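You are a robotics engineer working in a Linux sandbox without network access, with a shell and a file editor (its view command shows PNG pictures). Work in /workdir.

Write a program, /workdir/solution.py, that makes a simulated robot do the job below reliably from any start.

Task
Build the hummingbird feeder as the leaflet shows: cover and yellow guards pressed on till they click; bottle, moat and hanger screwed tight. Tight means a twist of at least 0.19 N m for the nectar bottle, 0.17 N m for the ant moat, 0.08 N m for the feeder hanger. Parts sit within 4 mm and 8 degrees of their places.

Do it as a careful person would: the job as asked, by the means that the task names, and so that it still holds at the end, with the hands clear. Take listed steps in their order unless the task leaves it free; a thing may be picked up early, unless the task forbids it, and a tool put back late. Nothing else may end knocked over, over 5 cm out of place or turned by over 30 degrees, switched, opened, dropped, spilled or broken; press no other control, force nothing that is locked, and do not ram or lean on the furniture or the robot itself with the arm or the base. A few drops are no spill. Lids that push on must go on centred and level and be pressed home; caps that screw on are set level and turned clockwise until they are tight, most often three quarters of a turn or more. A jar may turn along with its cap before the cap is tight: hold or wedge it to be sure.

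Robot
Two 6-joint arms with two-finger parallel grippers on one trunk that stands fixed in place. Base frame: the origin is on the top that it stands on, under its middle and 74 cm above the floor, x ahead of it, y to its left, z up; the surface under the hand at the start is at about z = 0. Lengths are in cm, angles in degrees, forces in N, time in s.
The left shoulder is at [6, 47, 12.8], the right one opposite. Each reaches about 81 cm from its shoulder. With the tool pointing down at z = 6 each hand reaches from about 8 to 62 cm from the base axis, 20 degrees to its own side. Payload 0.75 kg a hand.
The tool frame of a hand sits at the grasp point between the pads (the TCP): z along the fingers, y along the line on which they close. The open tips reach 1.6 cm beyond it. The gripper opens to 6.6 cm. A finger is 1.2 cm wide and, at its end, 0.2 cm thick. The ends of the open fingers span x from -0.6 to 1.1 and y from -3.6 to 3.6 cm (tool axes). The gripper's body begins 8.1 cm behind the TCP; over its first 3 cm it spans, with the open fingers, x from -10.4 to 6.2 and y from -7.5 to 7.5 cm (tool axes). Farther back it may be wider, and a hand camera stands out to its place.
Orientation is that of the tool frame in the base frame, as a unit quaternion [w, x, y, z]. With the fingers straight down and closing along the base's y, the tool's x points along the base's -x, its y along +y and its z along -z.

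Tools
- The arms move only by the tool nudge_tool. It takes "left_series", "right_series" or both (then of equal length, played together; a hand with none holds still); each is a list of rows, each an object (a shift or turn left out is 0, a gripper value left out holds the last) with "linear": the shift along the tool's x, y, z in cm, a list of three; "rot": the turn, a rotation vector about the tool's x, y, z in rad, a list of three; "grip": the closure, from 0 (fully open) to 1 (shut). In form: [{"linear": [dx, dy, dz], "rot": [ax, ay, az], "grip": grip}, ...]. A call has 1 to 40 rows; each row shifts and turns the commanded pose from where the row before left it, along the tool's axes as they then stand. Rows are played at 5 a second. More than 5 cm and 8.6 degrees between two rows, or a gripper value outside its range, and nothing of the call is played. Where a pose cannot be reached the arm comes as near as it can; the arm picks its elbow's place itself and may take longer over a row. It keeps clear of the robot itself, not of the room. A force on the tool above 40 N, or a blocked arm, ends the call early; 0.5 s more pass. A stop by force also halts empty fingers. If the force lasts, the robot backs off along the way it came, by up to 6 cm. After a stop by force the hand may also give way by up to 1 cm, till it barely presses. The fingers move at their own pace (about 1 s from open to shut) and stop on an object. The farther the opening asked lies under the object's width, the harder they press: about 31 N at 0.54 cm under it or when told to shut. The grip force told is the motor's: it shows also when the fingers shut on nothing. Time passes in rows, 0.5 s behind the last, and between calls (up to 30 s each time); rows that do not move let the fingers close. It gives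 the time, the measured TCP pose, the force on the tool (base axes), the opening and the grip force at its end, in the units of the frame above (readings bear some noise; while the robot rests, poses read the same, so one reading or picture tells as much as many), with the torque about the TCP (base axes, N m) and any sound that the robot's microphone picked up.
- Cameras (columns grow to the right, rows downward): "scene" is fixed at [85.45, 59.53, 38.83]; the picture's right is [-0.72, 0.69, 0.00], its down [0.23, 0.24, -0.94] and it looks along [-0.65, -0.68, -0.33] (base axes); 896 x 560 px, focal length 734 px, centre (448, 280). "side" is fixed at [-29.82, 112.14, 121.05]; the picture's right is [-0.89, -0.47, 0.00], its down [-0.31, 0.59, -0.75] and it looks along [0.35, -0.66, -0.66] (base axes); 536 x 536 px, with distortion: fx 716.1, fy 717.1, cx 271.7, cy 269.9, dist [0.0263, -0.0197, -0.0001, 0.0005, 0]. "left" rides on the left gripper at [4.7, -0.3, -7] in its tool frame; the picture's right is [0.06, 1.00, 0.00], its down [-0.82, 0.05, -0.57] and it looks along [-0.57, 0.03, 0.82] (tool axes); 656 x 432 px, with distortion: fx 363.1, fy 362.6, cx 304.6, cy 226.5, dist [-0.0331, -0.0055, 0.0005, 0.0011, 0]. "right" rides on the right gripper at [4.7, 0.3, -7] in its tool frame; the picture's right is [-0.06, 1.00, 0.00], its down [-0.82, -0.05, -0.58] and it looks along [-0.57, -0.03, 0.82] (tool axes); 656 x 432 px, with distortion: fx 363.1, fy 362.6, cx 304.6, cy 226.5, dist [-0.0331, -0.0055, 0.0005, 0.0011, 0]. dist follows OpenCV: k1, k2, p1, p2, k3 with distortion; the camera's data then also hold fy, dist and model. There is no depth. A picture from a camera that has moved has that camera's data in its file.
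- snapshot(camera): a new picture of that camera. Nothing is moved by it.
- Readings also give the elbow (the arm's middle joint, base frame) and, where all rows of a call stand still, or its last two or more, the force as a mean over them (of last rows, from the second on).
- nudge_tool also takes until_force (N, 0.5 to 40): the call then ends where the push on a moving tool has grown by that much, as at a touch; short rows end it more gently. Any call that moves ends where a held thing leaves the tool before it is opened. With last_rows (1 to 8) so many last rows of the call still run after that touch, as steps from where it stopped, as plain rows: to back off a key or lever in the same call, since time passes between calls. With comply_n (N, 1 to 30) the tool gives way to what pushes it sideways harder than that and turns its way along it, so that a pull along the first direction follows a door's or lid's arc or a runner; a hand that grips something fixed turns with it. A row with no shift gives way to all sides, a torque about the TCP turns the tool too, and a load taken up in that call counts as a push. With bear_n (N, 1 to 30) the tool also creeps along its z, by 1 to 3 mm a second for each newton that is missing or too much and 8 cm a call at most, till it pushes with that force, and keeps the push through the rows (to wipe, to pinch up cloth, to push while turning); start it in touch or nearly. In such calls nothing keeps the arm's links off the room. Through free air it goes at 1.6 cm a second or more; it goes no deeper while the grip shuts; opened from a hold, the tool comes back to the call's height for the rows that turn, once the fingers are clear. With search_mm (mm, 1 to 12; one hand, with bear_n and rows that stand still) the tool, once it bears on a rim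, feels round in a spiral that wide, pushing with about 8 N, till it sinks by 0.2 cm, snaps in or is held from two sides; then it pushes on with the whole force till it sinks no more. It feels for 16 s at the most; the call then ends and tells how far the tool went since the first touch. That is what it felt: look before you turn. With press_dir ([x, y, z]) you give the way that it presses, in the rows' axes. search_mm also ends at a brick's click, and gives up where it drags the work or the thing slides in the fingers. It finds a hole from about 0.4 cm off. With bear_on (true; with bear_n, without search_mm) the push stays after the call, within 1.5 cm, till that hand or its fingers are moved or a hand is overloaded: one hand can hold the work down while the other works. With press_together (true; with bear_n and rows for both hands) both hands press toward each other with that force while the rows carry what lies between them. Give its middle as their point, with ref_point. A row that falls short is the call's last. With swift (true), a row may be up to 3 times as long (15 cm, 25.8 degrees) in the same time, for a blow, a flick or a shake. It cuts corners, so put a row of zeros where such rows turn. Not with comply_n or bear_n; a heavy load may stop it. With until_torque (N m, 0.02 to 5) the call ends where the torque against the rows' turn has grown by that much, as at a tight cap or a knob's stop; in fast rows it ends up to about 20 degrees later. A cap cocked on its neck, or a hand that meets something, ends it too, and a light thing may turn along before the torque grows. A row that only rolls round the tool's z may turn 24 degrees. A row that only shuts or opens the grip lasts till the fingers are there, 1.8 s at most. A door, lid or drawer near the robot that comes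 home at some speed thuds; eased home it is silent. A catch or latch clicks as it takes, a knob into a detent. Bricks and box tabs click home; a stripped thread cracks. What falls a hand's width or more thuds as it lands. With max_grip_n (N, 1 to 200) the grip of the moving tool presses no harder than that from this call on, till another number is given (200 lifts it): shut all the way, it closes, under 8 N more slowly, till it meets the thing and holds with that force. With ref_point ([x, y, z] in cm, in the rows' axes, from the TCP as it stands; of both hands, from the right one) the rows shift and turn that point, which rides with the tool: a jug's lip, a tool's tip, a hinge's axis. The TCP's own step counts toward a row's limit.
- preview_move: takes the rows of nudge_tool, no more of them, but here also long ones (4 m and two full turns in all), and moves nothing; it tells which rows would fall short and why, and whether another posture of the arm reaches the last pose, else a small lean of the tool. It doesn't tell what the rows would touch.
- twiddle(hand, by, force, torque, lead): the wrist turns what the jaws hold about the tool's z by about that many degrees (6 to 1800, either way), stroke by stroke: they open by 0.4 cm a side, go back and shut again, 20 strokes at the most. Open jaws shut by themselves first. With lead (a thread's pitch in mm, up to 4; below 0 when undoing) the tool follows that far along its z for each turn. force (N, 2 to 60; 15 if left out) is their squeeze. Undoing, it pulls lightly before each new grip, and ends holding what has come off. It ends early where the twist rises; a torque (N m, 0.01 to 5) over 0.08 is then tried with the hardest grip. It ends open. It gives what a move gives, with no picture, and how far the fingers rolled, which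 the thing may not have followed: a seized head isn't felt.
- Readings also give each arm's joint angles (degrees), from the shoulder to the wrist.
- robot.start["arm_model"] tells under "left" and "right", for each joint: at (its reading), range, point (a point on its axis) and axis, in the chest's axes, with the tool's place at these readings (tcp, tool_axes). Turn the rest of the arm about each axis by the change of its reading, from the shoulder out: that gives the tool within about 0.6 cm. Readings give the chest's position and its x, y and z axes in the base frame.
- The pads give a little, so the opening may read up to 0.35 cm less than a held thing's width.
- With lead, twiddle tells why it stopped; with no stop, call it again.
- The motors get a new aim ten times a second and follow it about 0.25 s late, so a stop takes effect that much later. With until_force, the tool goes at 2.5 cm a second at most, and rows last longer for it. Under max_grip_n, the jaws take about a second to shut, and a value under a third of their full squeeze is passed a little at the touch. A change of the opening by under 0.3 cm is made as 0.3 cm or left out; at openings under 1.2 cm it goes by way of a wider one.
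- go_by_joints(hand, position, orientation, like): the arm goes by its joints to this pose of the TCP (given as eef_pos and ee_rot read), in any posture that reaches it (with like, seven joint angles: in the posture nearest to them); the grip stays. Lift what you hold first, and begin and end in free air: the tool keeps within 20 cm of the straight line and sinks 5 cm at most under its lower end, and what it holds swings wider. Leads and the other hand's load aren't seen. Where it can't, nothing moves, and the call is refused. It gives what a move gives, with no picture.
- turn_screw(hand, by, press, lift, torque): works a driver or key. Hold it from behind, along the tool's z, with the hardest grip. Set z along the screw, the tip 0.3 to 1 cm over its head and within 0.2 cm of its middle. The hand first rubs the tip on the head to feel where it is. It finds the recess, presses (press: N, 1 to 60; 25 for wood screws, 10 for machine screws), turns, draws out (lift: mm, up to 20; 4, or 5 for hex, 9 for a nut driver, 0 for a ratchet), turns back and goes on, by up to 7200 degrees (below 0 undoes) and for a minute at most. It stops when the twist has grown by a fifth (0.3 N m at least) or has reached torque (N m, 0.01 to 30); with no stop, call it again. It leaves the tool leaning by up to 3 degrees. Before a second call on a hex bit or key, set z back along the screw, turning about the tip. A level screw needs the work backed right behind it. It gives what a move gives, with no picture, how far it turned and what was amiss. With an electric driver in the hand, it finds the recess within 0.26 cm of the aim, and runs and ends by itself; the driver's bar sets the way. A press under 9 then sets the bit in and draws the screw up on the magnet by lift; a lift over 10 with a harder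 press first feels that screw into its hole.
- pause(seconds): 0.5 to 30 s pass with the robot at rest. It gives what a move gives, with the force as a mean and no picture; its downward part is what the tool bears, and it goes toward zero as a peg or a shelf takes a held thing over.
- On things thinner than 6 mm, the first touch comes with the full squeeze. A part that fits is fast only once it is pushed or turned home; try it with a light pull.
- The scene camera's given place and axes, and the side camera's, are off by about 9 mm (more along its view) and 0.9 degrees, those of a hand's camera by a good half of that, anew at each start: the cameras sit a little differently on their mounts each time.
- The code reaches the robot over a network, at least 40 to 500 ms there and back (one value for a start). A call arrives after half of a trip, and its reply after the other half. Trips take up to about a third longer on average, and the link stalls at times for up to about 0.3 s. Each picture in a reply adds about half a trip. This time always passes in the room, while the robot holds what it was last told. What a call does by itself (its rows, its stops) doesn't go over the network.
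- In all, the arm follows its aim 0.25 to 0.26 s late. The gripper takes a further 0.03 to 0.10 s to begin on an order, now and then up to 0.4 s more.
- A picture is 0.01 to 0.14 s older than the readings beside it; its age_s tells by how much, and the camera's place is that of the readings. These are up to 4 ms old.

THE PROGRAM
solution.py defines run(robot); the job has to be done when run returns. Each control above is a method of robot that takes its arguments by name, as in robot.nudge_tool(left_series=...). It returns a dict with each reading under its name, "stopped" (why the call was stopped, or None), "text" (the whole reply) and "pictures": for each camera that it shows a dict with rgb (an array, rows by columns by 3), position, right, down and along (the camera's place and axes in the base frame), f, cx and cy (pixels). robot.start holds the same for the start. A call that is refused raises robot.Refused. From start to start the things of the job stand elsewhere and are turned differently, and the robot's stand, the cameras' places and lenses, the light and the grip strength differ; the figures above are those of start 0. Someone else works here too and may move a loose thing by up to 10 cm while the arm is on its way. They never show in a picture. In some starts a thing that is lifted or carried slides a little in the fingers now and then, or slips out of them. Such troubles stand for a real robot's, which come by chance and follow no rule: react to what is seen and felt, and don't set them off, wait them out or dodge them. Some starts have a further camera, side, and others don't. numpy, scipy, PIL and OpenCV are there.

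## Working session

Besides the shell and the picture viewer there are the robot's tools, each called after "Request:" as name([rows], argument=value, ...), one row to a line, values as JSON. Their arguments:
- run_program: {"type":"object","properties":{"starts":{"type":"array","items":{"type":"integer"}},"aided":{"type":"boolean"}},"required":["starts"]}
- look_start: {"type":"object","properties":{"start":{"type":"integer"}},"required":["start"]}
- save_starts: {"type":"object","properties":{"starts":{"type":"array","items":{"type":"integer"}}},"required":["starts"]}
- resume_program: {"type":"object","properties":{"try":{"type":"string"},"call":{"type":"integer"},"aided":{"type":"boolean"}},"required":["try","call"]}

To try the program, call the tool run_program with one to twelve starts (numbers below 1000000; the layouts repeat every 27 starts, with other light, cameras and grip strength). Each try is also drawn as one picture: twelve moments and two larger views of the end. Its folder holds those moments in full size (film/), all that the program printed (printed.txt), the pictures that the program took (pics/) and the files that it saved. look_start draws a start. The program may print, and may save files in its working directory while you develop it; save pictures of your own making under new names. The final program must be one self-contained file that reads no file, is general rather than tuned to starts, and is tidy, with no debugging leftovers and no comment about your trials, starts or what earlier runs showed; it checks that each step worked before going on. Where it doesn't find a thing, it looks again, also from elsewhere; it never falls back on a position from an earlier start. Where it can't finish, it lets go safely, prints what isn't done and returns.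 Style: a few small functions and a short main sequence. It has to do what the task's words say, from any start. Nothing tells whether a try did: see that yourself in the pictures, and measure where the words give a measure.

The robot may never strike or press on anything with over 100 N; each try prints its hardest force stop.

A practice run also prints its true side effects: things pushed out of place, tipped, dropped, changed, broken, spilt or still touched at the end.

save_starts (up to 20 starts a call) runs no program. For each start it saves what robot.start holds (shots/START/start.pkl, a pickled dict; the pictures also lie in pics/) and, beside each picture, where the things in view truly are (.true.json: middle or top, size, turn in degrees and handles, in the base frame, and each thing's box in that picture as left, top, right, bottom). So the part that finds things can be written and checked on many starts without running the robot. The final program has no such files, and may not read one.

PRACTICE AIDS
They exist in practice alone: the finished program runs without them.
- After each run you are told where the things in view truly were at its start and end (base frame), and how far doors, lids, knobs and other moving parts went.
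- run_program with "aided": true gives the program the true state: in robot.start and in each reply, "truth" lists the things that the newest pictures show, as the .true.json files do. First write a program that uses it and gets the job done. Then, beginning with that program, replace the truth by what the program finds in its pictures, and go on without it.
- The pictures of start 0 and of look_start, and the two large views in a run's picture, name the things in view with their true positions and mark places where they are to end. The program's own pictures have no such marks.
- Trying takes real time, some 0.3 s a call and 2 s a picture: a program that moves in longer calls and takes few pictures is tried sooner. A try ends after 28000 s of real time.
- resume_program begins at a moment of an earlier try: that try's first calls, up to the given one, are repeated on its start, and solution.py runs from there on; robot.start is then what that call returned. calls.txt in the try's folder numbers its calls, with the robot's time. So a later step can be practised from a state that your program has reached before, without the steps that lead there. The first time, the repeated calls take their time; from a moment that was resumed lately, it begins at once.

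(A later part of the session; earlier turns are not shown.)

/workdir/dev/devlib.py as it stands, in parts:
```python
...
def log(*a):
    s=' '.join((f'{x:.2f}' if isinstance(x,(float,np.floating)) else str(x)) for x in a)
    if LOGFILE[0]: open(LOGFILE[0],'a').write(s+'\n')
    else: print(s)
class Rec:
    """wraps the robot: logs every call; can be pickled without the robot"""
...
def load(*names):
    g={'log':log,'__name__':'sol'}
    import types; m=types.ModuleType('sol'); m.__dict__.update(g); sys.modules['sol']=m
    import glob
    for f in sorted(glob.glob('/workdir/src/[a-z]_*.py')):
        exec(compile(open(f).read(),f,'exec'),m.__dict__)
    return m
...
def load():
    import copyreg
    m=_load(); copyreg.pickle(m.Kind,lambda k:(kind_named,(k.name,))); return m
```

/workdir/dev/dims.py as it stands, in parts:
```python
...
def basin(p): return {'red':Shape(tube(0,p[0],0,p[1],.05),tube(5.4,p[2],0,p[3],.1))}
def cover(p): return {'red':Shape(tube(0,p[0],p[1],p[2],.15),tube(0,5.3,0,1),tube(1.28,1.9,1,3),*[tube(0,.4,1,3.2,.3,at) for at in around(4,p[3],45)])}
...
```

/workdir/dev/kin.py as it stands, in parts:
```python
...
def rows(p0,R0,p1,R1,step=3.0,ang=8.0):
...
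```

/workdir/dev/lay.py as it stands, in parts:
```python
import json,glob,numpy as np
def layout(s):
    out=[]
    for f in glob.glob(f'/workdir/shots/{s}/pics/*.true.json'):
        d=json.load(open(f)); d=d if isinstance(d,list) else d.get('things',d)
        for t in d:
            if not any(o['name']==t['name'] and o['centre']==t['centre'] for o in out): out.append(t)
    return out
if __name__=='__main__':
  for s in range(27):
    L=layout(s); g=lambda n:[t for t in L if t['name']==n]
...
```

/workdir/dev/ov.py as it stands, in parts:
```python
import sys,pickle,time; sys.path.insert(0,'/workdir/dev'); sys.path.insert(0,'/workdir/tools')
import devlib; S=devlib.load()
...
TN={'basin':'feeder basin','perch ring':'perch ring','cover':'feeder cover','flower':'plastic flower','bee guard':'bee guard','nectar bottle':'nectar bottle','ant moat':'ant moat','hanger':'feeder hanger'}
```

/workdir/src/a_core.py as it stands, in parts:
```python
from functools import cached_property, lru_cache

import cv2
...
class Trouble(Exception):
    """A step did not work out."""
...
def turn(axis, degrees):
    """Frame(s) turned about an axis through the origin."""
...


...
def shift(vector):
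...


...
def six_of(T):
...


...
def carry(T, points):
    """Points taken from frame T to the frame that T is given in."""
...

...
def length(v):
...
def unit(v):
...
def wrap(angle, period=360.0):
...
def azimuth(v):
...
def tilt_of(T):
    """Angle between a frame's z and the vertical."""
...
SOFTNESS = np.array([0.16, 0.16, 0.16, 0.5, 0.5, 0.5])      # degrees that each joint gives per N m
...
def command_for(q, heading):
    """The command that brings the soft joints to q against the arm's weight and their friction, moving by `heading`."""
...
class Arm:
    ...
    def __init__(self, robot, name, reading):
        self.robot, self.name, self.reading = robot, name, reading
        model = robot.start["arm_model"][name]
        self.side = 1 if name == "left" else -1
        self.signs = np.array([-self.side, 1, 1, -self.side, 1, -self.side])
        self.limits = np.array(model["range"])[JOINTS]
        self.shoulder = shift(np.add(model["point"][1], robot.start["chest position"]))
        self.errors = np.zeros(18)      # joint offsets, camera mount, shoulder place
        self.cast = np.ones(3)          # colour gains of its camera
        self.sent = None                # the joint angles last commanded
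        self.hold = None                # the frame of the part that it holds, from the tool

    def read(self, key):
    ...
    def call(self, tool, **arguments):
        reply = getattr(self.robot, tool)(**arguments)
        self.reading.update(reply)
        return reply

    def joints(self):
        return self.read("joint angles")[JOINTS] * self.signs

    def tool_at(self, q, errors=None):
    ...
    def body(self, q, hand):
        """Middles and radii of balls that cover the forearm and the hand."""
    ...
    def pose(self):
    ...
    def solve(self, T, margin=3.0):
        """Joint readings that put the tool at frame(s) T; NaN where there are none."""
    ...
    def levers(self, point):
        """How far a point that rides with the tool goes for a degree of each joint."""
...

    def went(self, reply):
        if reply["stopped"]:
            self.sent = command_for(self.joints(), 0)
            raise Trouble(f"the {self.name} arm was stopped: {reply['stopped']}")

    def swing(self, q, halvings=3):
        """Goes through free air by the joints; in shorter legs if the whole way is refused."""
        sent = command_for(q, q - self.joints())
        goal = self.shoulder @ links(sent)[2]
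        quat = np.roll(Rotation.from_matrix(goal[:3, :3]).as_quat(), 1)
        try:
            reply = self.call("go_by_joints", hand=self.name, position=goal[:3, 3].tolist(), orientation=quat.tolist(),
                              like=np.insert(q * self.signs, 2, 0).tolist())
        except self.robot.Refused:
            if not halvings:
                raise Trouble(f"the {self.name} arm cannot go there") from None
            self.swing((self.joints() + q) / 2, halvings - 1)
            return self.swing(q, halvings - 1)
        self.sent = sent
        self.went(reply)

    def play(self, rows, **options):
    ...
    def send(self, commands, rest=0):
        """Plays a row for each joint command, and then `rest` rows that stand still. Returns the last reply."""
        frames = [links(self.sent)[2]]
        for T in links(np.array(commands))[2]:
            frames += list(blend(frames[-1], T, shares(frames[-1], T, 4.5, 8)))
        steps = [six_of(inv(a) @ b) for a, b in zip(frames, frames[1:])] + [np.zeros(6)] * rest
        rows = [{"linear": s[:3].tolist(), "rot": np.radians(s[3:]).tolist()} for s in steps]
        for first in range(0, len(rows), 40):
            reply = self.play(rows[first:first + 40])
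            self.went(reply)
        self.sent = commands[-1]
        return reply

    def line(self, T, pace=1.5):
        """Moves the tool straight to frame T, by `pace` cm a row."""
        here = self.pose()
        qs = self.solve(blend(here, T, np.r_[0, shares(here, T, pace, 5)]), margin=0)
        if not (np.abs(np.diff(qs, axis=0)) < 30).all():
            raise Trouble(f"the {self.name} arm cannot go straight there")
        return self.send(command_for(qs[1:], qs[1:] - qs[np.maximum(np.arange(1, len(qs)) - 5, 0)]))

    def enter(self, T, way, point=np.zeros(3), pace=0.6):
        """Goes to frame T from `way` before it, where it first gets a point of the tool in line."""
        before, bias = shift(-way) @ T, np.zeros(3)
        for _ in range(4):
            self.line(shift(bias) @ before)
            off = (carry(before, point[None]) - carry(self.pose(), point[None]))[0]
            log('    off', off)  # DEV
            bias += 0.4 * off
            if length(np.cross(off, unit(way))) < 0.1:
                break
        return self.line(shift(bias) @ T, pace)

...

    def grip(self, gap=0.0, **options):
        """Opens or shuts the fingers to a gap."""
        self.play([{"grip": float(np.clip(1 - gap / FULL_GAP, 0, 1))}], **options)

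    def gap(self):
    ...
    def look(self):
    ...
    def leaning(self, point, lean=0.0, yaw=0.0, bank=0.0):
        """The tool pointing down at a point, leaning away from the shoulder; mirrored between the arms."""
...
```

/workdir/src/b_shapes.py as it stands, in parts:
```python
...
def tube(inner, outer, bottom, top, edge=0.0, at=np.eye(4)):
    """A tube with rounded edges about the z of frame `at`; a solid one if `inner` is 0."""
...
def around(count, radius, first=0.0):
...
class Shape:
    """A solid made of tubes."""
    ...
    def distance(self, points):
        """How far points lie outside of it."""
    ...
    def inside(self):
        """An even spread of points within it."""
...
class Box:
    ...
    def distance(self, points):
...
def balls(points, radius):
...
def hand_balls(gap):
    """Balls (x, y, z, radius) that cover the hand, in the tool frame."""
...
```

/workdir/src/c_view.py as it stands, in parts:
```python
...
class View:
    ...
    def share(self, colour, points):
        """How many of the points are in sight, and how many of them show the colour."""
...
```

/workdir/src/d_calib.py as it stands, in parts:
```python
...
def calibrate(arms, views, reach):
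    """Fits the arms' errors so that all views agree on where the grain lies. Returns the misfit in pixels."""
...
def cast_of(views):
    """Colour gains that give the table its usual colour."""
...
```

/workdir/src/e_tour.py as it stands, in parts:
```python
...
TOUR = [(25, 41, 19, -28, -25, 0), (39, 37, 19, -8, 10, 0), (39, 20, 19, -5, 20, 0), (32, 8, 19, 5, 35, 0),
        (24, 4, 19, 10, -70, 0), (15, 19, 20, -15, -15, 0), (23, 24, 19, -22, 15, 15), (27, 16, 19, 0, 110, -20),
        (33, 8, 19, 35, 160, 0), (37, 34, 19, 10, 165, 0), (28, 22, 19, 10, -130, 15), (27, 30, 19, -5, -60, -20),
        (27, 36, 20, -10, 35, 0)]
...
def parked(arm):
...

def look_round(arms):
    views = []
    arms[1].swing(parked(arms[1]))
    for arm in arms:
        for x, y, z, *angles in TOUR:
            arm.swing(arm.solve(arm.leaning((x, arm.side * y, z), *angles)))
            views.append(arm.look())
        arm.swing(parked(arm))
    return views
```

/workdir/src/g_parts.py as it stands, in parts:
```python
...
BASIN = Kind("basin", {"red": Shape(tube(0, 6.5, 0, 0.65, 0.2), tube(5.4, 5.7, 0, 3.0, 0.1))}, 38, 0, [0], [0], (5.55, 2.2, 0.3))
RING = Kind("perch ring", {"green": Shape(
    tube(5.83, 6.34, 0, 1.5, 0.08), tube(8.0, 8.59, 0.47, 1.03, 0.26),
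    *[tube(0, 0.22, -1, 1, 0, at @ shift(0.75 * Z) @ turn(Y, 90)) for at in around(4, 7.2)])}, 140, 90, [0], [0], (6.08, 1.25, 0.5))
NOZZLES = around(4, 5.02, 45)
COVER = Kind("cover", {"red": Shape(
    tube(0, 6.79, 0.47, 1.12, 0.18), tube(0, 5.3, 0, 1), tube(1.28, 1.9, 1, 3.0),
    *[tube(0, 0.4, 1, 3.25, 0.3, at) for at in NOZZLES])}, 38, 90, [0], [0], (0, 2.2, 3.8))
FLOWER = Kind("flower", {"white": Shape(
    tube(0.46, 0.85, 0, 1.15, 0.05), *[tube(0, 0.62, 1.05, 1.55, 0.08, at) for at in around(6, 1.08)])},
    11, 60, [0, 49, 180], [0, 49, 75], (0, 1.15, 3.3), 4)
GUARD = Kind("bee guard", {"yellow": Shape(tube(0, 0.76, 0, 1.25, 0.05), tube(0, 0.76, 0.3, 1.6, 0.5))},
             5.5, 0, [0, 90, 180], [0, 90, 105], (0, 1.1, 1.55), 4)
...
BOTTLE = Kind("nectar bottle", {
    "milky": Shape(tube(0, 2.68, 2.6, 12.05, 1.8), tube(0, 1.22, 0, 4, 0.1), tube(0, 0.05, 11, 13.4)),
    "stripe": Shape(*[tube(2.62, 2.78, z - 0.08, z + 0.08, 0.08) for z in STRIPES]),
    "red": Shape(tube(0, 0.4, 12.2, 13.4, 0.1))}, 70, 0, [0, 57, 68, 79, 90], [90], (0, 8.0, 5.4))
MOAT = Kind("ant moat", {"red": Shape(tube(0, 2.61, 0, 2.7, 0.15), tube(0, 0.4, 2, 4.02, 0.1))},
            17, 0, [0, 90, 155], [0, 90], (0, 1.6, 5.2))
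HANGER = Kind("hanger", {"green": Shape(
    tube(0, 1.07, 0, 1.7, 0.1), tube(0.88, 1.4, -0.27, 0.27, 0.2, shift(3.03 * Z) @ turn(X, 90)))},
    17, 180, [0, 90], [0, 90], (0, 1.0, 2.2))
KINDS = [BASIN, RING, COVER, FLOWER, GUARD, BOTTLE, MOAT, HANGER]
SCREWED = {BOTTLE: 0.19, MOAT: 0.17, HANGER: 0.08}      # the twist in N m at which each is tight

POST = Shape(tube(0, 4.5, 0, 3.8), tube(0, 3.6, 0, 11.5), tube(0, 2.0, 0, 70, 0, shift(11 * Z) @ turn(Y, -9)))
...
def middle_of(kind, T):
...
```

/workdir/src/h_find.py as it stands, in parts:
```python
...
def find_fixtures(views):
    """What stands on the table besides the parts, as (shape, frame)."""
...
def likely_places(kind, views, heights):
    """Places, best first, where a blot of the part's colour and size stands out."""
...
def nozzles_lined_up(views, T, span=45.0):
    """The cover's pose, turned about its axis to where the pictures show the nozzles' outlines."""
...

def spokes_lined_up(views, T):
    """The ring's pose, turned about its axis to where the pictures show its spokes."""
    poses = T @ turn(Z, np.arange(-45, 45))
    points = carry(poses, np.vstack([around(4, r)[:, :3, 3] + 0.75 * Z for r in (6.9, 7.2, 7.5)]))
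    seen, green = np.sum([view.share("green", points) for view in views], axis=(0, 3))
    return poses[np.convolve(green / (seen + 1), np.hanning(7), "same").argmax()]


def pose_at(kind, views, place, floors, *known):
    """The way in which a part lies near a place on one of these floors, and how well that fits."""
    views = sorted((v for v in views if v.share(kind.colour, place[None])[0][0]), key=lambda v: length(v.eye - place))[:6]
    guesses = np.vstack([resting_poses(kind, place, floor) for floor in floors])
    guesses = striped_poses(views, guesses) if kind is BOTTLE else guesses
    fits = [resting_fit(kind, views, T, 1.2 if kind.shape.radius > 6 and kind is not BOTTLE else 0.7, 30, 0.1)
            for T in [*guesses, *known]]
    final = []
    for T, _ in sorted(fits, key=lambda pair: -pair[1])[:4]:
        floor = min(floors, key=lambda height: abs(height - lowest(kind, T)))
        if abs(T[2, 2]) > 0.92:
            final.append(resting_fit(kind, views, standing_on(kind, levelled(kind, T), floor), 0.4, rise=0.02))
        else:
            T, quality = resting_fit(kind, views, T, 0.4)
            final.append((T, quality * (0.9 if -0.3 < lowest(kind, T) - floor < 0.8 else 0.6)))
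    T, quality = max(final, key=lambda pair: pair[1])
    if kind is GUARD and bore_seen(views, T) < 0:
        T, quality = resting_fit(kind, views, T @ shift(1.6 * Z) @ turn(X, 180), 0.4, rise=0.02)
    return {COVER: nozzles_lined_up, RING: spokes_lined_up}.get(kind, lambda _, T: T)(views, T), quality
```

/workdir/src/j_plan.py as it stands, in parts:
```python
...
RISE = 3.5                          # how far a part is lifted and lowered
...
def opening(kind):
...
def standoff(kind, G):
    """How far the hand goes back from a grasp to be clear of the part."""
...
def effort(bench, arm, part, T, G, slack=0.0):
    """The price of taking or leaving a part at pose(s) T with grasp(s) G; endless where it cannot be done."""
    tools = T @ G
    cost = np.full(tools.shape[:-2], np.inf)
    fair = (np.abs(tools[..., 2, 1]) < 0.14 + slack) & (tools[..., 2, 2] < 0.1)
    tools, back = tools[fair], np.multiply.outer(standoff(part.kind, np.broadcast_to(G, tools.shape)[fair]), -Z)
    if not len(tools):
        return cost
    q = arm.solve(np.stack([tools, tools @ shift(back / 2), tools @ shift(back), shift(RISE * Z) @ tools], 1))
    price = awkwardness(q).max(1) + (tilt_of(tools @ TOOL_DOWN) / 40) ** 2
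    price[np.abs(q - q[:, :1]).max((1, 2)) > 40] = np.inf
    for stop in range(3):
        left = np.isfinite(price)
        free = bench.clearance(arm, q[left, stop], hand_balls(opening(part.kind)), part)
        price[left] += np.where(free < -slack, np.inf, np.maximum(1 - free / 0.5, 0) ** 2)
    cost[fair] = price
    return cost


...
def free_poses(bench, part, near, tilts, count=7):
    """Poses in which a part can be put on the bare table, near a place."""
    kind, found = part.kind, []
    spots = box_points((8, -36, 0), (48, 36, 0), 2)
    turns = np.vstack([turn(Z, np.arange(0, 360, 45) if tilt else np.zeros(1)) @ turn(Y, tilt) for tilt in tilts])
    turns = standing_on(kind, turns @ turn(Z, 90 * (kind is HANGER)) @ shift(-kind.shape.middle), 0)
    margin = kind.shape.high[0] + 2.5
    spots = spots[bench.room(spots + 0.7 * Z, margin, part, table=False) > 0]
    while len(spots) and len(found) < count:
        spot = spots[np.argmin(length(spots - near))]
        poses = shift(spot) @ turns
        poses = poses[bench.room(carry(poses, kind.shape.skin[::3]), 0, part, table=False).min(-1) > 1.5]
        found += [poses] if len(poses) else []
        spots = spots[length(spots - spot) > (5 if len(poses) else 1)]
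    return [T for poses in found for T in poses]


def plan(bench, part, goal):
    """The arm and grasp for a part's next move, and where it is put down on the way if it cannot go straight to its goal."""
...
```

```bash
cd /workdir; python3 - <<'EOF'
import re
p='src/a_core.py'; s=open(p).read()
s=s.replace("from functools import cached_property, lru_cache\n","from contextlib import suppress\nfrom functools import cached_property, lru_cache\n")
s=s.replace("""        self.hold = None                # the frame of the part that it holds, from the tool
""","""        self.held = None                # the part in its fingers
        self.hold = None                # that part's frame, from the tool
        self.clicks = 0                 # how many were heard during its moves
""")
s=s.replace("""        self.reading.update(reply)
        return reply

    def joints""","""        self.reading.update(reply)
        self.clicks += any(line.startswith("heard") and ("snap" in line or "click" in line) for line in reply["text"].splitlines())
        return reply

    def joints""")
s=s.replace("""    def went(self, reply):
        if reply["stopped"]:
            self.sent = command_for(self.joints(), 0)
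            raise Trouble(f"the {self.name} arm was stopped: {reply['stopped']}")
""","""    def went(self, reply, sent):
        \"\"\"Notes where a move has left the command, and checks that it ran to its end with nothing lost.\"\"\"
        self.sent = self.joints() if reply["stopped"] else sent
        if reply["stopped"]:
            raise Trouble(reply["stopped"])
        if self.held and not self.holds():
            raise Trouble(f"the {self.held.kind.name} has slipped in the fingers")

    def holds(self):
        width = self.held.kind.grip[2]
        return abs(self.gap() - width) < 0.25 + 0.15 * width
""")
s=s.replace("""        self.sent = sent
        self.went(reply)
""","""        self.went(reply, sent)
""")
s=s.replace('''"""Plays a row for each joint command, and then `rest` rows that stand still. Returns the last reply."""''','''"""Plays a row for each joint command, and then `rest` rows that stand still."""''')
s=s.replace("""            reply = self.play(rows[first:first + 40])
            self.went(reply)
        self.sent = commands[-1]
        return reply
""","""            self.went(self.play(rows[first:first + 40]), commands[-1])
""")
s=s.replace("        return self.send(command_for(qs[1:]","        self.send(command_for(qs[1:]")
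old=s[s.index("    def enter("):s.index("    def grip(")]
new='''    def line_up(self, T, point):
        """Goes to frame T, so that a point of the tool is right there. Returns the shift of the aim that this took."""
        bias = np.zeros(3)
        for _ in range(4):
            self.line(shift(bias) @ T)
            off = (carry(T, point[None]) - carry(self.pose(), point[None]))[0]
            log('    off', off)  # DEV
            bias += 0.4 * off
            if length(off[:2]) < 0.1:
                break
        return shift(bias)

    def bear(self, newtons, point):
        """Presses a point of the tool down by about so much more. Returns the force felt."""
        give = -SOFTNESS * newtons * np.degrees(self.levers(point)[:, 2]) / 100
        self.send(self.sent + np.outer([0.5, 1], give), rest=2)
        return self.read("mean force")[2]

'''
s=s.replace(old,new)
open(p,'w').write(s)

p='src/e_tour.py'; s=open(p).read()
old=s[s.index("def look_round"):]
new='''def tour_stops(arm, higher=0.0, turned=0.0):
    stops = [arm.solve(arm.leaning((x, arm.side * y, z + higher), lean, yaw + turned, bank)) for x, y, z, lean, yaw, bank in TOUR]
    return [q for q in stops if np.isfinite(q).all()]


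def first_look(arms):
    """Looks over the table from above all that lies on it, and calibrates the arms on what they saw."""
    views = []
    arms[1].swing(parked(arms[1]))
    for attempt in range(3):
        for arm in arms:
            for q in tour_stops(arm, attempt, 20 * attempt):
                arm.swing(q)
                views.append(arm.look())
            arm.swing(parked(arm))
            arm.cast = cast_of([view for view in views if view.arm is arm])
        if max(calibrate(arms, views, 5.0), calibrate(arms, views, 0.8)) < 1.0:
            return views
    raise Trouble("the cameras' pictures do not agree")
'''
s=s.replace(old,new); open(p,'w').write(s)

p='src/h_find.py'; s=open(p).read()
old=s[s.index("def spokes_lined_up"):s.index("def pose_at")]
new='''def best_turn(views, T, marks, span):
    """Pose T, turned about its axis to where the pictures show the most of some marks, given as (colour, points)."""
    poses = T @ turn(Z, np.arange(-span, span))
    seen, shown = sum(np.sum([view.share(colour, carry(poses, points)) for view in views], axis=(0, 3)) for colour, points in marks)
    return poses[np.convolve(shown / (seen + 1), np.hanning(7), "same").argmax()]


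def spokes_lined_up(views, T):
    return best_turn(views, T, [("green", np.vstack([around(4, r)[:, :3, 3] + 0.75 * Z for r in (6.9, 7.2, 7.5)]))], 45)


'''
s=s.replace(old,new); open(p,'w').write(s)
EOF
grep -h calib runs/007_start2*/log.txt runs/007_start3[0-2]/log.txt runs/007_start2*/printed.txt 2>/dev/null | cut -c1-60 | head -12; tail -n +2 runs/007_start27/solution.py | cut -c1-200; python3 dev/lay.py | cut -c1-44 | awk '{printf "%s:%s/%s ", $1, $(NF-4), $(NF-2)}' | head -c 10; python3 dev/lay.py | grep -o "^[0-9]* \|dR [0-9]* dL [0-9]*" | tr '\n' ' '
```

```text
calib 144 9307 0.80 [[-0.84  0.07  0.27  1.67 -0.35 -1.36  0
calib 155 9879 0.82 [[-0.84  0.08  0.28  1.66 -0.36 -1.49  0
calib 141 8390 1.02 [[-0.7  -0.05 -0.13  3.37 -0.44  1.32 -0
calib 147 9067 1.04 [[-0.7  -0.05 -0.11  3.37 -0.45  1.41 -0
calib 146 9589 0.83 [[-0.5   0.26 -0.2   1.23 -0.46 -0.87 -0
calib 150 9604 0.81 [[-0.49  0.28 -0.23  1.22 -0.44 -0.8  -0
calib 162 9798 0.80 [[ 0.65  0.16  0.37 -2.36 -0.83  4.9   0
calib 162 10128 0.80 [[ 0.65  0.13  0.4  -2.36 -0.84  4.81  
calib 145 9141 0.92 [[-0.74 -0.17 -0.08  1.08 -0.03 -0.    0
calib 150 9306 0.91 [[-0.74 -0.21 -0.09  1.08 -0.01  0.02  0
calib 156 9440 0.99 [[ 0.13  0.12  0.24  0.71  0.2   0.22  0
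calib 157 9789 0.99 [[ 0.14  0.16  0.21  0.7   0.24  0.32  0
import devlib, pickle, time, numpy as np
from devlib import log
S=devlib.load()
from sol import *
def run(robot):
    robot=devlib.Rec(robot); truth=robot.start.get('truth'); reading=dict(robot.start)
    arms=[Arm(robot,n,reading) for n in ('left','right')]
    views=look_round(arms)
    print(calibrate(arms,views,5.0),calibrate(arms,views,0.8),robot.n)
    reading.pop('pictures',None)
    pickle.dump(dict(arms=arms,views=views,truth=truth,end=robot.truth),open('tour.pkl','wb'))
0:49/56 1:0  dR 49 dL 56 1  dR 40 dL 64 2  dR 49 dL 56 3  dR 47 dL 52 4  dR 49 dL 56 5  dR 40 dL 64 6  dR 49 dL 54 7  dR 49 dL 55 8  dR 43 dL 61 9  dR 51 dL 53 10  dR 48 dL 55 11  dR 46 dL 57 12  dR 47 dL 58 13  dR 48 dL 56 14  dR 41 dL 65 15  dR 48 dL 56 16  dR 49 dL 56 17  dR 40 dL 60 18  dR 41 dL 56 19  dR 55 dL 49 20  dR 48 dL 57 21  dR 41 dL 57 22  dR 40 dL 65 23  dR 48 dL 56 24  dR 39 dL 66 25  dR 45 dL 60 26  dR 39 dL 64 
```

```bash
cd /workdir; sed -i 's/calibrate(arms, views, 0.8)) < 1.0:/calibrate(arms, views, 0.8)) < 1.6:/' src/e_tour.py
python3 - <<'EOF'
p='src/g_parts.py'; s=open(p).read()
s=s.replace('''SCREWED = {BOTTLE: 0.19, MOAT: 0.17, HANGER: 0.08}      # the twist in N m at which each is tight
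''','''CLICKING = (COVER, GUARD)
SCREWED = {BOTTLE: 0.19, MOAT: 0.17, HANGER: 0.08}      # the twist in N m at which each is tight
# Heights over the table: where a part starts to go on, where it is left, and where it ends.
HEIGHTS = {BASIN: (0, 0, 0), RING: (3.4, 2.3, 0.7), COVER: (3.6, 2.65, 2.4), FLOWER: (5.85, 3.6, 3.6), GUARD: (6.0, 4.95, 4.8),
           BOTTLE: (5.7, 4.2, 3.6), MOAT: (17.4, 16.4, 15.8), HANGER: (20.2, 19.2, 18.6)}
''')
open(p,'w').write(s)
EOF
cat > src/i_bench.py <<'EOF'
# ---------------------------------------------------------------- the table and what is on it

FAR = 3.0                           # clearances are told up to this
CAMERA = np.array([4.7, 0.0, -7.0])
SIGHT = turn(Y, -18)[:3, 2]         # a direction that the camera sees past the fingers


class Part:
    def __init__(self, kind, T):
        self.kind, self.T = kind, T
        self.fitted = False         # whether it is on the feeder
        self.tight = False

    def middle(self):
        return middle_of(self.kind, self.T)


def awkwardness(q):
    """A price for postures near the limits of the arm; endless where there is none."""
    over = np.stack([(50 - q[..., 2]) / 20, (q[..., 2] - 130) / 20, (30 - np.abs(q[..., 4])) / 8,
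                     np.abs(q[..., 3]) / 110, np.abs(q[..., 5]) / 400, (np.abs(q[..., 5]) - 130) / 25])
    return np.nan_to_num((np.maximum(over, 0) ** 2).sum(0), nan=np.inf)


class Bench:
    """What is known to be on the table, and how the arms get round it."""

    def __init__(self, arms, views):
        self.arms, self.fixtures, self.parts = arms, find_fixtures(views), []
        self.busy = None            # the arm that is out over the table
        self.take_stock(views)

    def loose(self, *kinds):
        return [part for part in self.parts if part.kind in kinds and not part.fitted]

    def fitted(self, *kinds):
        return [part for part in self.parts if part.kind in kinds and part.fitted]

    def room(self, points, radii=0.0, skip=(), table=True):
        """How far balls are from the table and from all that is on it."""
        points, radii = points.astype(np.float32), np.broadcast_to(radii, points.shape[:-1])
        free = np.minimum(points[..., 2] - radii, FAR) if table else np.full(radii.shape, FAR)
        reach = radii.max(initial=0) + FAR
        for shape, T in self.fixtures + [(part.kind.shape, part.T) for part in self.parts if part not in skip]:
            own = (points - T[:3, 3].astype(np.float32)) @ T[:3, :3].astype(np.float32)
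            near = ((own > shape.low - reach) & (own < shape.high + reach)).all(-1)
            if near.any():
                free[near] = np.minimum(free[near], shape.distance(own[near]) - radii[near])
        return free

    def clearance(self, arm, q, hand=None, skip=()):
        """How far the arm is from all things at joint angles q: as it is now, or with the balls `hand` on its tool."""
        if hand is None:
            hand, skip = hand_balls(arm.gap()), [arm.held]
            if arm.held:
                hand = np.vstack([hand, balls(carry(arm.hold, arm.held.kind.shape.skin[::5]), 0.2)])
        return self.room(*arm.body(q, hand), skip).min(-1)

    def travel(self, arm, goal):
        """Brings an arm to joint angles, by a way that is clear for it and for the part it holds."""
        start, best = arm.joints(), (-np.inf, None)
        for up, fold in ((0, 0), (8, 0), (16, 0), (25, 10), (35, 25), (50, 30)):
            lift = np.array([0, -up, fold, 0, 0, 0])
            for vias in ([(start + goal) / 2 + lift], [start + lift, goal + lift]) if up else ([],):
                stops = np.array([start, *vias, goal])
                if np.isnan(arm.solve(arm.tool_at(stops[1:]))).any() and vias:
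                    continue
                path = np.vstack([np.linspace(a, b, int(np.abs(b - a).max() / 3) + 4) for a, b in zip(stops, stops[1:])])
                free, places = self.clearance(arm, path), arm.tool_at(path)[:, :3, 3]
                need = np.minimum(2.0, np.minimum(*[free[end] + 0.15 * length(places - places[end]) for end in (0, -1)]) - 0.3)
                best = max(best, (min((free - need).min(), 0), stops[1:]), key=lambda way: way[0])
            if best[0] == 0:
                break
        log('  travel', arm.name, goal, len(best[1]), best[0])  # DEV
        if best[0] < -1.2:
            raise Trouble(f"the {arm.name} arm finds no clear way")
        for q in best[1]:
            arm.swing(q)

    def use(self, arm):
        """Parks the arm that was at work, if it is another."""
        if self.busy not in (None, arm):
            self.travel(self.busy, parked(self.busy))
        self.busy = arm

    def nearest_arm(self, place, habit=6):
        return min(self.arms, key=lambda arm: length(arm.shoulder[:3, 3] - place) - habit * (arm is self.busy))

    def close_views(self, part, count=2, slant=35, distance=14):
        """Pictures of a part from near by, from different sides."""
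        place, radius = part.middle(), part.kind.shape.radius
        arm = self.nearest_arm(place)
        self.use(arm)
        turns = (turn(Z, np.arange(0, 360, 20))[:, None] @ turn(Y, np.arange(-72, 73, 12)) @ TOOL_DOWN).reshape(-1, 4, 4)
        tools = np.vstack([shift(place) @ turns @ shift(-CAMERA - (distance + more + 1.5 * radius) * SIGHT) for more in (0, 5)])
        q = arm.solve(tools)
        reached = np.isfinite(q).all(-1)
        q, eyes = q[reached], carry(tools[reached], CAMERA[None])[:, 0]
        ways = unit(eyes - place)
        hidden = self.room(place + ways[:, None] * (radius + np.arange(1, 12, 0.7))[:, None], skip=[part], table=False).min(-1) < 0.7
        cost = awkwardness(q) + ((np.degrees(np.arccos(ways[:, 2])) - slant) / 15) ** 2 + 4 * hidden + length(eyes - place) / 5
        cost[self.clearance(arm, q) < 2] = np.inf
        views = []
        for _ in range(count):
            if not np.isfinite(cost).any():
                raise Trouble(f"the {arm.name} camera cannot get to the {part.kind.name}")
            best = np.argmin(cost + length(q - arm.joints()) / 120)
            self.travel(arm, q[best])
            views.append(arm.look())
            cost += 10 * np.maximum(1 - length(ways - ways[best]) / 0.9, 0)
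        return views

    def floors_at(self, place, kind):
        """Heights of what a part near a place may lie on."""
        spots = place * (1, 1, 0) + around(8, min(0.7 * kind.shape.radius, 4))[:, :3, 3] - 0.15 * Z
        on_board = np.any([shape.distance(carry(inv(T), spots)) < 0 for shape, T in self.fixtures[4::2]], axis=0)
        floors = set(0.7 * on_board)
        if any(length((place - basin.T[:3, 3])[:2]) < 7.5 for basin in self.fitted(BASIN)):
            floors |= {3.5 if self.fitted(COVER) else 0.65, *HEIGHTS[kind]}
        return sorted(floors)

    def inspect(self, part):
        """Looks closely at how a loose part lies."""
        kind, place = part.kind, part.middle()
        T, quality = pose_at(kind, self.close_views(part), place, self.floors_at(place, kind), part.T)
        log('inspect', kind.name, quality, 'moved', middle_of(kind, T) - place, 'tilt', tilt_of(T), 'at', middle_of(kind, T), true(kind, T))  # DEV
        if quality < 0.35:
            raise Trouble(f"the {kind.name} is not where it was")
        part.T = T

    def take_stock(self, views):
        """Finds the loose parts."""
        self.parts = self.fitted(*KINDS)
        for kind in KINDS:
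            missing = kind.count - len(self.fitted(kind))
            heights = {BOTTLE: [5, 8], HANGER: [1.3]}.get(kind, [kind.shape.middle[2] + 0.3])
            if self.fitted(BASIN):
                heights.append(HEIGHTS[kind][1] + kind.shape.middle[2])
            places = [place for place in (likely_places(kind, views, heights) if missing else [])
                      if min(shape.distance(carry(inv(T), place[None]))[0] for shape, T in self.fixtures[:4]) > 0.5
                      and all(length(part.middle() - place) > 1.0 for part in self.parts)]
            found = [pose_at(kind, views, place, self.floors_at(place, kind)) for place in places[:missing + 2]]
            for T, quality in sorted(found, key=lambda pair: -pair[1]):
                taken = np.mean(self.room(carry(T, kind.shape.inside), table=False) < 0) > 0.3
                if missing and quality > 0.2 and not taken:
                    self.parts.append(Part(kind, T))
                    missing -= 1
                    log('stock', kind.name, quality, middle_of(kind, T), tilt_of(T))  # DEV

    def base(self):
        """The part by which the feeder's place is known."""
        return self.fitted(BASIN, COVER)[-1] if self.fitted(COVER) else self.fitted(BASIN)[0]

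    def feeder(self):
        """The feeder's frame on the table."""
        T = self.fitted(BASIN, RING, COVER)[-1].T
        return shift(self.base().T[:3, 3] * (1, 1, 0)) @ turn(Z, azimuth(T[:3, 0]))

    def locate(self, views, reach=0.6, span=5):
        """Notes where pictures show the feeder to be, within `reach` cm and `span` degrees of where it was."""
        base = self.base()
        T, quality = fit(base.kind, views, base.T, (reach, reach, 0.03, 0.001, 0.001, 0.001), reach)
        log('  locate', base.kind.name, quality, (T - base.T)[:3, 3], true(base.kind, T))  # DEV
        if quality < 0.25:
            raise Trouble("the feeder is not where it was")
        T[2, 3] = base.T[2, 3]
        marks = [(part.kind.colour, carry(inv(base.T) @ part.T, part.kind.shape.inside[:40])) for part in self.fitted(FLOWER, GUARD)]
        if marks and span > 5:
            T, span = best_turn(views, T, marks, span), 5
        if base.kind is COVER and len(marks) < 8:
            T = nozzles_lined_up(views, T, min(span, 45))
        self.move_feeder(T @ inv(base.T))

    def move_feeder(self, motion):
        for part in self.fitted(*KINDS):
            part.T = motion @ part.T

    def survey(self, turned):
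        """Looks over the whole table again, with the hands turned so as to see it from elsewhere."""
        views = []
        for arm in self.arms:
            self.use(arm)
            for low, high in zip(tour_stops(arm, 0, turned), tour_stops(arm, 7, turned)):
                for q in [q for q in (low, high) if np.isfinite(q).all() and self.clearance(arm, q) > 2.5][:1]:
                    with suppress(Trouble):
                        self.travel(arm, q)
                        views.append(arm.look())
        if self.fitted(BASIN):
            base = self.base()
            places = likely_places(base.kind, views, [base.T[2, 3] + 1])[:3]
            found = [fit(base.kind, views, shift((place - base.T[:3, 3]) * (1, 1, 0)) @ base.T, (2, 2, 0.03, 0.001, 0.001, 0.001), 1.2)
                     for place in [base.T[:3, 3]] + [place for place in places if length(place - base.T[:3, 3]) < 14]]
            self.move_feeder(shift((max(found, key=lambda pair: pair[1])[0] - base.T)[:3, 3] * (1, 1, 0)))
            views += self.close_views(base, 3)
            self.locate(views[-3:], 1.0, 180)
        self.take_stock(views)
EOF
python3 - <<'EOF'
p='/workdir/src/e_tour.py'; s=open(p).read()
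s=s.replace('''    stops = [arm.solve(arm.leaning((x, arm.side * y, z + higher), lean, yaw + turned, bank)) for x, y, z, lean, yaw, bank in TOUR]
    return [q for q in stops if np.isfinite(q).all()]
''','''    return np.array([arm.solve(arm.leaning((x, arm.side * y, z + higher), lean, yaw + turned, bank))
                     for x, y, z, lean, yaw, bank in TOUR])
''')
s=s.replace('''            for q in tour_stops(arm, attempt, 20 * attempt):
''','''            stops = tour_stops(arm, attempt, 20 * attempt)
            for q in stops[np.isfinite(stops).all(-1)]:
''')
open(p,'w').write(s)
p='/workdir/src/j_plan.py'; s=open(p).read()
s=s.replace("hand_balls(opening(part.kind)), part)","hand_balls(opening(part.kind)), [part])").replace("margin, part, table=False","margin, [part], table=False").replace("0, part, table=False","0, [part], table=False")
open(p,'w').write(s)
EOF
cat > src/k_hands.py <<'EOF'
# ---------------------------------------------------------------- taking and leaving parts

def confirm(part, view):
    """The pose of a part as a new picture shows it, which must be about where it was."""
    tilt = 0.001 if part.T[2, 2] > 0.9999 else 1.5
    T, quality = fit(part.kind, [view], part.T, (0.2, 0.2, 0.03, tilt, tilt, 2), 0.4)
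    log('  confirm', part.kind.name, quality, six_of(inv(part.T) @ T), true(part.kind, T))  # DEV
    if quality < 0.25:
        raise Trouble(f"the {part.kind.name} is not where it was")
    return T


def check_hold(arm):
    """Looks at how the part sits in the fingers. Returns the view."""
    view, tool, part = arm.look(), arm.pose(), arm.held
    T, quality = fit(part.kind, [view], tool @ arm.hold, (0.25, 0.15, 0.2, 1.5, 4, 1.5), 0.6, tool @ shift(1.15 * Z), 500, True)
    log('  hold', part.kind.name, quality, 'gap', arm.gap(), six_of(shift(-1.15 * Z) @ inv(tool) @ T @ inv(arm.hold) @ shift(1.15 * Z)), true(part.kind, T))  # DEV
    arm.hold, part.T = inv(tool) @ T, T
    return view


def grasp(bench, arm, part, G):
    bench.use(arm)
    arm.grip(opening(part.kind))
    bench.travel(arm, arm.solve(part.T @ G @ shift(-standoff(part.kind, G) * Z)))
    part.T = confirm(part, arm.look())
    arm.line(arm.line_up(part.T @ G @ shift(-1.8 * Z), np.zeros(3)) @ part.T @ G, 0.7)
    log('  at grasp', six_of(inv(part.T @ G) @ arm.pose()), arm.read('ft_force'))  # DEV
    arm.grip()
    arm.held, arm.hold = part, inv(arm.pose()) @ part.T
    arm.hold[1, 3] = inv(G)[1, 3]
    log('  gripped', arm.gap(), arm.read('gripper_force'), arm.read('ft_force'))  # DEV
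    if not arm.holds():
        raise Trouble(f"the {part.kind.name} is not in the fingers")


def carry_over(bench, arm, goal, turns):
    """Brings the part in hand over a goal, in the handiest of these turns about its axis. Returns the turn."""
    turns = turn(Z, turns)
    cost = effort(bench, arm, arm.held, goal @ turns, inv(arm.hold), 0.4)
    if not np.isfinite(cost.min()):
        raise Trouble(f"the {arm.held.kind.name} cannot be brought to its place")
    q = arm.solve(shift(RISE * Z) @ goal @ turns @ inv(arm.hold))
    best = np.argmin(cost + np.nan_to_num(length(q - arm.joints())) / 300)
    bench.travel(arm, q[best])
    return turns[best]


def lower(arm, goal, depth):
    """Lowers the part in hand to a pose, from `depth` over it, till it is held up. Returns how far above it stays."""
    tool, foot = goal @ inv(arm.hold), arm.hold[:3, 3]
    bias = arm.line_up(shift(depth * Z) @ tool, foot)
    for height in np.linspace(depth, 0, int(depth / 0.55) + 2)[1:]:
        arm.line(bias @ shift(height * Z) @ tool, 0.3)
        left = (arm.pose() @ arm.hold - goal)[2, 3]
        log('    lower', height, (arm.pose() @ arm.hold - goal)[:3, 3], arm.read('ft_force')[2])  # DEV
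        if left > height + 0.3:
            break
    return left


def bear_down(arm, newtons, point):
    """Presses a point of the tool down till the force is felt, or a click is heard. Returns the force felt."""
    felt, clicks = 0.0, arm.clicks
    for _ in range(14):
        felt = arm.bear(np.clip(newtons + 2 - felt, 3, 7), point)
        log('    bear', felt, arm.pose()[2, 3])  # DEV
        if felt > newtons or arm.clicks > clicks:
            break
    return felt


def let_go(arm):
    """Opens the fingers and draws them back."""
    part, back = arm.held, standoff(arm.held.kind, inv(arm.hold))
    if not part.fitted:
        part.T = arm.pose() @ arm.hold
    arm.grip(max(opening(part.kind), arm.gap() + 1))
    arm.held = None
    arm.line(arm.pose() @ shift(-back * Z))


def put_down(bench, arm, T):
    """Sets the part in hand on the table."""
    T = T @ carry_over(bench, arm, T, np.arange(0, 360, 15))
    check_hold(arm)
    lower(arm, T, 1.0)
    let_go(arm)


def fetch(bench, part, goal):
    """Takes a part so that it can go to its goal, with stops on the way if it has to. Returns the arm that holds it."""
    for _ in range(4):
        bench.inspect(part)
        arm, G, stop = plan(bench, part, goal)
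        grasp(bench, arm, part, G)
        arm.line(shift(RISE * Z) @ arm.pose())
        check_hold(arm)
        if stop is None:
            return arm
        put_down(bench, arm, stop)
    raise Trouble(f"the {part.kind.name} cannot be taken the right way up")


def withdraw(bench, arm):
    """Puts aside what an arm holds, wherever it was broken off, and parks it."""
    part = arm.held
    with suppress(Trouble):
        if part and not part.fitted and arm.holds():
            arm.line(shift(RISE * Z) @ arm.pose())
            check_hold(arm)
            poses = free_poses(bench, part, part.middle(), part.kind.stops)
            costs = [effort(bench, arm, part, T @ turn(Z, np.arange(0, 360, 15)), inv(arm.hold), 0.4).min() for T in poses]
            if poses:
                put_down(bench, arm, poses[np.argmin(costs)])
    with suppress(Trouble):
        if arm.held:
            let_go(arm)
        elif bench.clearance(arm, arm.joints()) < 1:
            arm.line(arm.pose() @ shift(-5 * Z))
    if part and not part.fitted:
        bench.parts.remove(part)
    with suppress(Trouble):
        bench.travel(arm, parked(arm))
EOF
cat > src/l_build.py <<'EOF'
# ---------------------------------------------------------------- building the feeder

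def free_seats(bench, kind):
    """The places on the feeder, in its frame and at the table's height, where a part of this kind is lacking."""
    taken = [inv(bench.feeder()) @ part.T for part in bench.fitted(kind)]
    return [seat for seat in (NOZZLES if kind.count > 1 else [np.eye(4)])
            if all(length((seat - T)[:2, 3]) > 2 for T in taken)]


def claim(bench, part, seat, height):
    """Notes that a part is on its seat."""
    T = bench.feeder() @ seat @ shift(height * Z)
    part.T, part.fitted = T @ turn(Z, azimuth((inv(T) @ part.T)[:3, 0])), True
    bench.parts.sort(key=lambda other: KINDS.index(other.kind))


def seen_at(bench, part, seat, height):
    """Whether a close look shows a part level on its seat at this height. Notes where the feeder is meanwhile."""
    kind = part.kind
    views = bench.close_views(part, slant=65 if kind in SCREWED else 48)
    if kind not in (MOAT, HANGER):
        bench.locate(views)
    T, quality = fit(kind, views, part.T, (1, 1, 1, 10, 10, 10), 0.9 if kind is RING else 0.6)
    off = (inv(bench.feeder() @ seat @ shift(height * Z)) @ T)[:3, 3]
    log('SEEN', kind.name, quality, off, tilt_of(T), true(kind, T))  # DEV
    if not part.fitted:
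        part.T = spokes_lined_up(views, T) if kind is RING else T
    return quality > 0.25 and length(off[:2]) < 0.35 and abs(off[2]) < 0.35 and tilt_of(T) < 7


def put_on(bench, part, seat):
    """Brings a loose part to its seat, and presses it home if it is one that clicks."""
    kind = part.kind
    start, rest, end = HEIGHTS[kind]
    arm = fetch(bench, part, bench.feeder() @ seat @ shift(rest * Z))
    way = carry_over(bench, arm, bench.feeder() @ seat @ shift(rest * Z), np.arange(0, 360, 90 if kind is COVER else 15))
    clicks = arm.clicks
    for attempt in range(3):
        view = check_hold(arm)
        if kind in (RING, FLOWER, GUARD):
            bench.locate([view])
        goal = bench.feeder() @ seat @ shift(rest * Z) @ way
        log('  goal', true(bench.base().kind, bench.base().T))  # DEV
        if lower(arm, goal, start - rest) < 0.4:
            break
        arm.line(shift(RISE * Z) @ goal @ inv(arm.hold))
    else:
        raise Trouble(f"the {kind.name} does not go on")
    eased = arm.sent
    if kind is not RING and arm.clicks == clicks:
        bear_down(arm, 30 if kind in CLICKING else 4, arm.hold[:3, 3])
    part.T = arm.pose() @ arm.hold
    log('  left at', part.T[2, 3], arm.clicks - clicks)  # DEV
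    if kind in CLICKING and arm.clicks > clicks:
        claim(bench, part, seat, end)
    arm.send([eased])
    if kind in CLICKING and not part.fitted:
        raise Trouble(f"the {kind.name} did not click")
    let_go(arm)
    height = rest if kind in SCREWED else end
    part.T = shift((height - part.T[2, 3]) * Z) @ part.T
    if seen_at(bench, part, seat, height):
        claim(bench, part, seat, height)
    if not part.fitted:
        raise Trouble(f"the {kind.name} does not sit right")


SWEPT = Shape(*[tube(0, radius, low, 30) for radius, low in ((4.5, -1.6), (5.7, 1), (7, 3), (8.2, 7), (11, 9))])   # by a rolling hand
TIP = np.array([0.35, 0, 1.6])


def steady(bench, arm, other_tool):
    """Presses shut fingers on the cover's rim so that the feeder cannot spin, out of the other hand's way."""
    spots = bench.base().T @ around(4, 5.1) @ shift(1.45 * Z)
    slants = turn(Z, np.arange(-60, 61, 15))[:, None, None] @ turn(Y, np.arange(20, 70, 8))[:, None] @ turn(Z, np.arange(0, 360, 45))
    tools = (spots[:, None] @ slants.reshape(-1, 4, 4) @ TOOL_DOWN @ shift(-TIP)).reshape(-1, 4, 4)
    q = arm.solve(np.stack([tools, tools @ shift(-5 * Z)], 1))
    cost = awkwardness(q).max(1) + (tilt_of(tools @ TOOL_DOWN) / 50) ** 2
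    left, hand = np.isfinite(cost), hand_balls(0)
    points, radii = arm.body(q[left, 0], hand[hand[:, 2] < 0.5])
    apart, free = (SWEPT.distance(points - other_tool[:3, 3]) - radii).min(-1), bench.room(points, radii).min(-1)
    cost[left] += np.where((apart < 0.7) | (free < 0.1), np.inf, np.maximum(4 - apart, 0) ** 2 / 2)
    best = cost.argmin()
    if not np.isfinite(cost[best]):
        raise Trouble("the feeder cannot be held")
    log('steady', q[best, 0], tilt_of(tools[best] @ TOOL_DOWN), cost[best], apart[cost[left].argmin()])  # DEV
    bench.use(arm)
    arm.grip()
    bench.travel(arm, q[best, 1])
    arm.line(shift(0.5 * Z) @ tools[best])
    arm.line(shift(-0.2 * Z) @ tools[best], 0.4)
    bear_down(arm, 20, TIP)
    bench.busy = None


def tighten(bench, part):
    """Screws a part down, with one hand over it and the other on the feeder's cover."""
    kind = part.kind
    bench.locate(bench.close_views(bench.base(), slant=45), span=45)
    arm = bench.nearest_arm(part.middle(), 0)
    helper = bench.arms[1 - bench.arms.index(arm)]
    pads = (9.5 if kind is BOTTLE else kind.grip[1]) + 1.15
    tools = shift(part.T[:3, 3] + pads * Z) @ turn(Z, np.arange(0, 360, 15)) @ TOOL_DOWN
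    tool = tools[np.nan_to_num(np.abs(arm.solve(tools)[:, 5]), nan=np.inf).argmin()]
    out = azimuth(tool[:3, 3] - arm.shoulder[:3, 3])
    leans = turn(Z, out) @ turn(Y, -np.arange(0, 20, 4)) @ turn(Z, -out)
    overs = shift(tool[:3, 3] + (kind.shape.high[2] + 2.6 - pads) * Z) @ leans @ shift(-tool[:3, 3]) @ tool
    over = overs[(awkwardness(arm.solve(overs)) + 0.1 * np.arange(len(overs))).argmin()]
    if np.isnan(arm.solve(np.array([tool, over]))).any():
        raise Trouble(f"the {kind.name} is too far away to be turned")
    steady(bench, helper, tool)
    arm.grip(FULL_GAP)
    bench.travel(arm, arm.solve(over))
    tool = shift((confirm(part, arm.look()) - part.T)[:3, 3] * (1, 1, 0)) @ tool
    arm.line_up(tool, np.zeros(3))
    for _ in range(2):
        reply = arm.call("twiddle", hand=arm.name, by=1000, force=30, torque=1.4 * SCREWED[kind] + 0.01, lead=3)
        log('  twiddled', arm.pose()[:3, 3] - tool[:3, 3], arm.gap())  # DEV
        if reply["stopped"]:
            break
    arm.sent = command_for(arm.joints(), 0)
    arm.grip(FULL_GAP)
    arm.line(over @ turn(Z, azimuth((inv(tool) @ arm.pose())[:3, 0])))
    bench.travel(arm, parked(arm))
    helper.line(helper.pose() @ shift(-5 * Z))
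    bench.busy = helper
    claim(bench, part, np.eye(4), HEIGHTS[kind][2])
    part.tight = "torque" in (reply["stopped"] or "") and seen_at(bench, part, np.eye(4), HEIGHTS[kind][2])
    if not part.tight:
        raise Trouble(f"the {kind.name} is not tight")
EOF
cat > src/z_main.py <<'EOF'
# ---------------------------------------------------------------- the job

def to_do(bench):
    """The kinds of parts that still need work, in the leaflet's order."""
    return [kind for kind in KINDS if sum(part.tight or kind not in SCREWED for part in bench.fitted(kind)) < kind.count]


def next_step(bench, troubles):
    kind = to_do(bench)[0]
    if kind in SCREWED and bench.fitted(kind):
        return tighten(bench, bench.fitted(kind)[0])
    parts = bench.loose(kind)
    if not parts:
        raise Trouble(f"the {kind.name} is not to be found")
    part = parts[troubles % len(parts)]
    if kind is BASIN:
        bench.inspect(part)
        part.fitted = True
    else:
        put_on(bench, part, free_seats(bench, kind)[0])


def build(bench):
    """Works through the leaflet. After a trouble it clears its hands, looks at everything anew and goes on."""
    troubles = 0
    while to_do(bench) and troubles < 12:
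        try:
            next_step(bench, troubles)
            checkpoint(bench)  # DEV
        except Trouble as trouble:
            print(f"Trouble: {trouble}.")
            log('TROUBLE', trouble)  # DEV
            checkpoint(bench, trouble)  # DEV
            troubles += 1
            for arm in bench.arms:
                withdraw(bench, arm)
            with suppress(Trouble):
                bench.survey(25 * (troubles - 1) % 100)


def run(robot):
    reading = dict(robot.start)
    arms = [Arm(robot, name, reading) for name in ("left", "right")]
    try:
        bench = Bench(arms, first_look(arms))
    except Trouble as trouble:
        return print(f"Nothing is done: {trouble}.")
    checkpoint(bench)  # DEV
    build(bench)
    for arm in arms:
        withdraw(bench, arm)
    left = ", ".join(kind.name for kind in to_do(bench))
    print(f"Not done: {left}." if left else "The feeder is built.")
EOF
cat > dev/stub.py <<'EOF'
"""Development runner: logs, truth comparisons, checkpoints; resumes from a checkpoint."""
import sys,os,pickle,glob,traceback; sys.path.insert(0,'/workdir/dev')
from ov import *
from devlib import log
ST={}
def true(kind,T):
    R=ST['R']; m=middle_of(kind,T); c=[t for t in R.truth or [] if t['name']==TN[kind.name]]
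    if not c: return ''
    t=min(c,key=lambda t:length(m-t['centre'])); return 'ERR %s t%d y%d'%(np.round(m-t['centre'],2),t['tilt'],wrap(azimuth(T[:3,0])-t['yaw'],kind.period or 360) if kind is COVER else 0)
def checkpoint(B,trouble=None):
    R=ST['R']; B.arms[0].reading.pop('pictures',None); n=ST['n0']+R.n
    pickle.dump(B,open('b%d.pkl'%n,'wb')); log('== CP',n,'t%d'%B.arms[0].reading['time_s'],'todo',len(to_do(B)))
    if trouble:
        ST['tr']=ST.get('tr',0)+1
        if ST['tr']>ST['max']: raise SystemExit
    elif ST['until'] and (not to_do(B) or KINDS.index(to_do(B)[0])>=ST['until']): raise SystemExit
S.true=true; S.checkpoint=checkpoint
def go(robot,src=None,troubles=2,until=None,pre=None):
    """src: None, or 'NNN:call' of the try resumed"""
    R=devlib.Rec(robot); ST.update(R=R,n0=0,max=troubles,until=until)
    try:
        if src is None: return S.run(R)
        start=os.getcwd().split('start')[-1]; name,n=src.split(':'); ST['n0']=int(n)
        B=pickle.load(open(f'/workdir/runs/{name}_start{start}/b{n}.pkl','rb')); reading=dict(robot.start); reading.pop('pictures',None)
        for a in B.arms: a.robot=R; a.reading=reading
        if pre: pre(B,R)
        S.build(B)
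        for a in B.arms: S.withdraw(B,a)
    except SystemExit: print('halted')
    except Exception: log(traceback.format_exc()); print(traceback.format_exc()[-300:])
EOF
cat > solution.py <<'EOF'
import sys; sys.path.insert(0,'/workdir/dev')
from stub import *
def run(robot): go(robot,troubles=1)
EOF
python3 -c "import solution"
```

```text
(no output)
```

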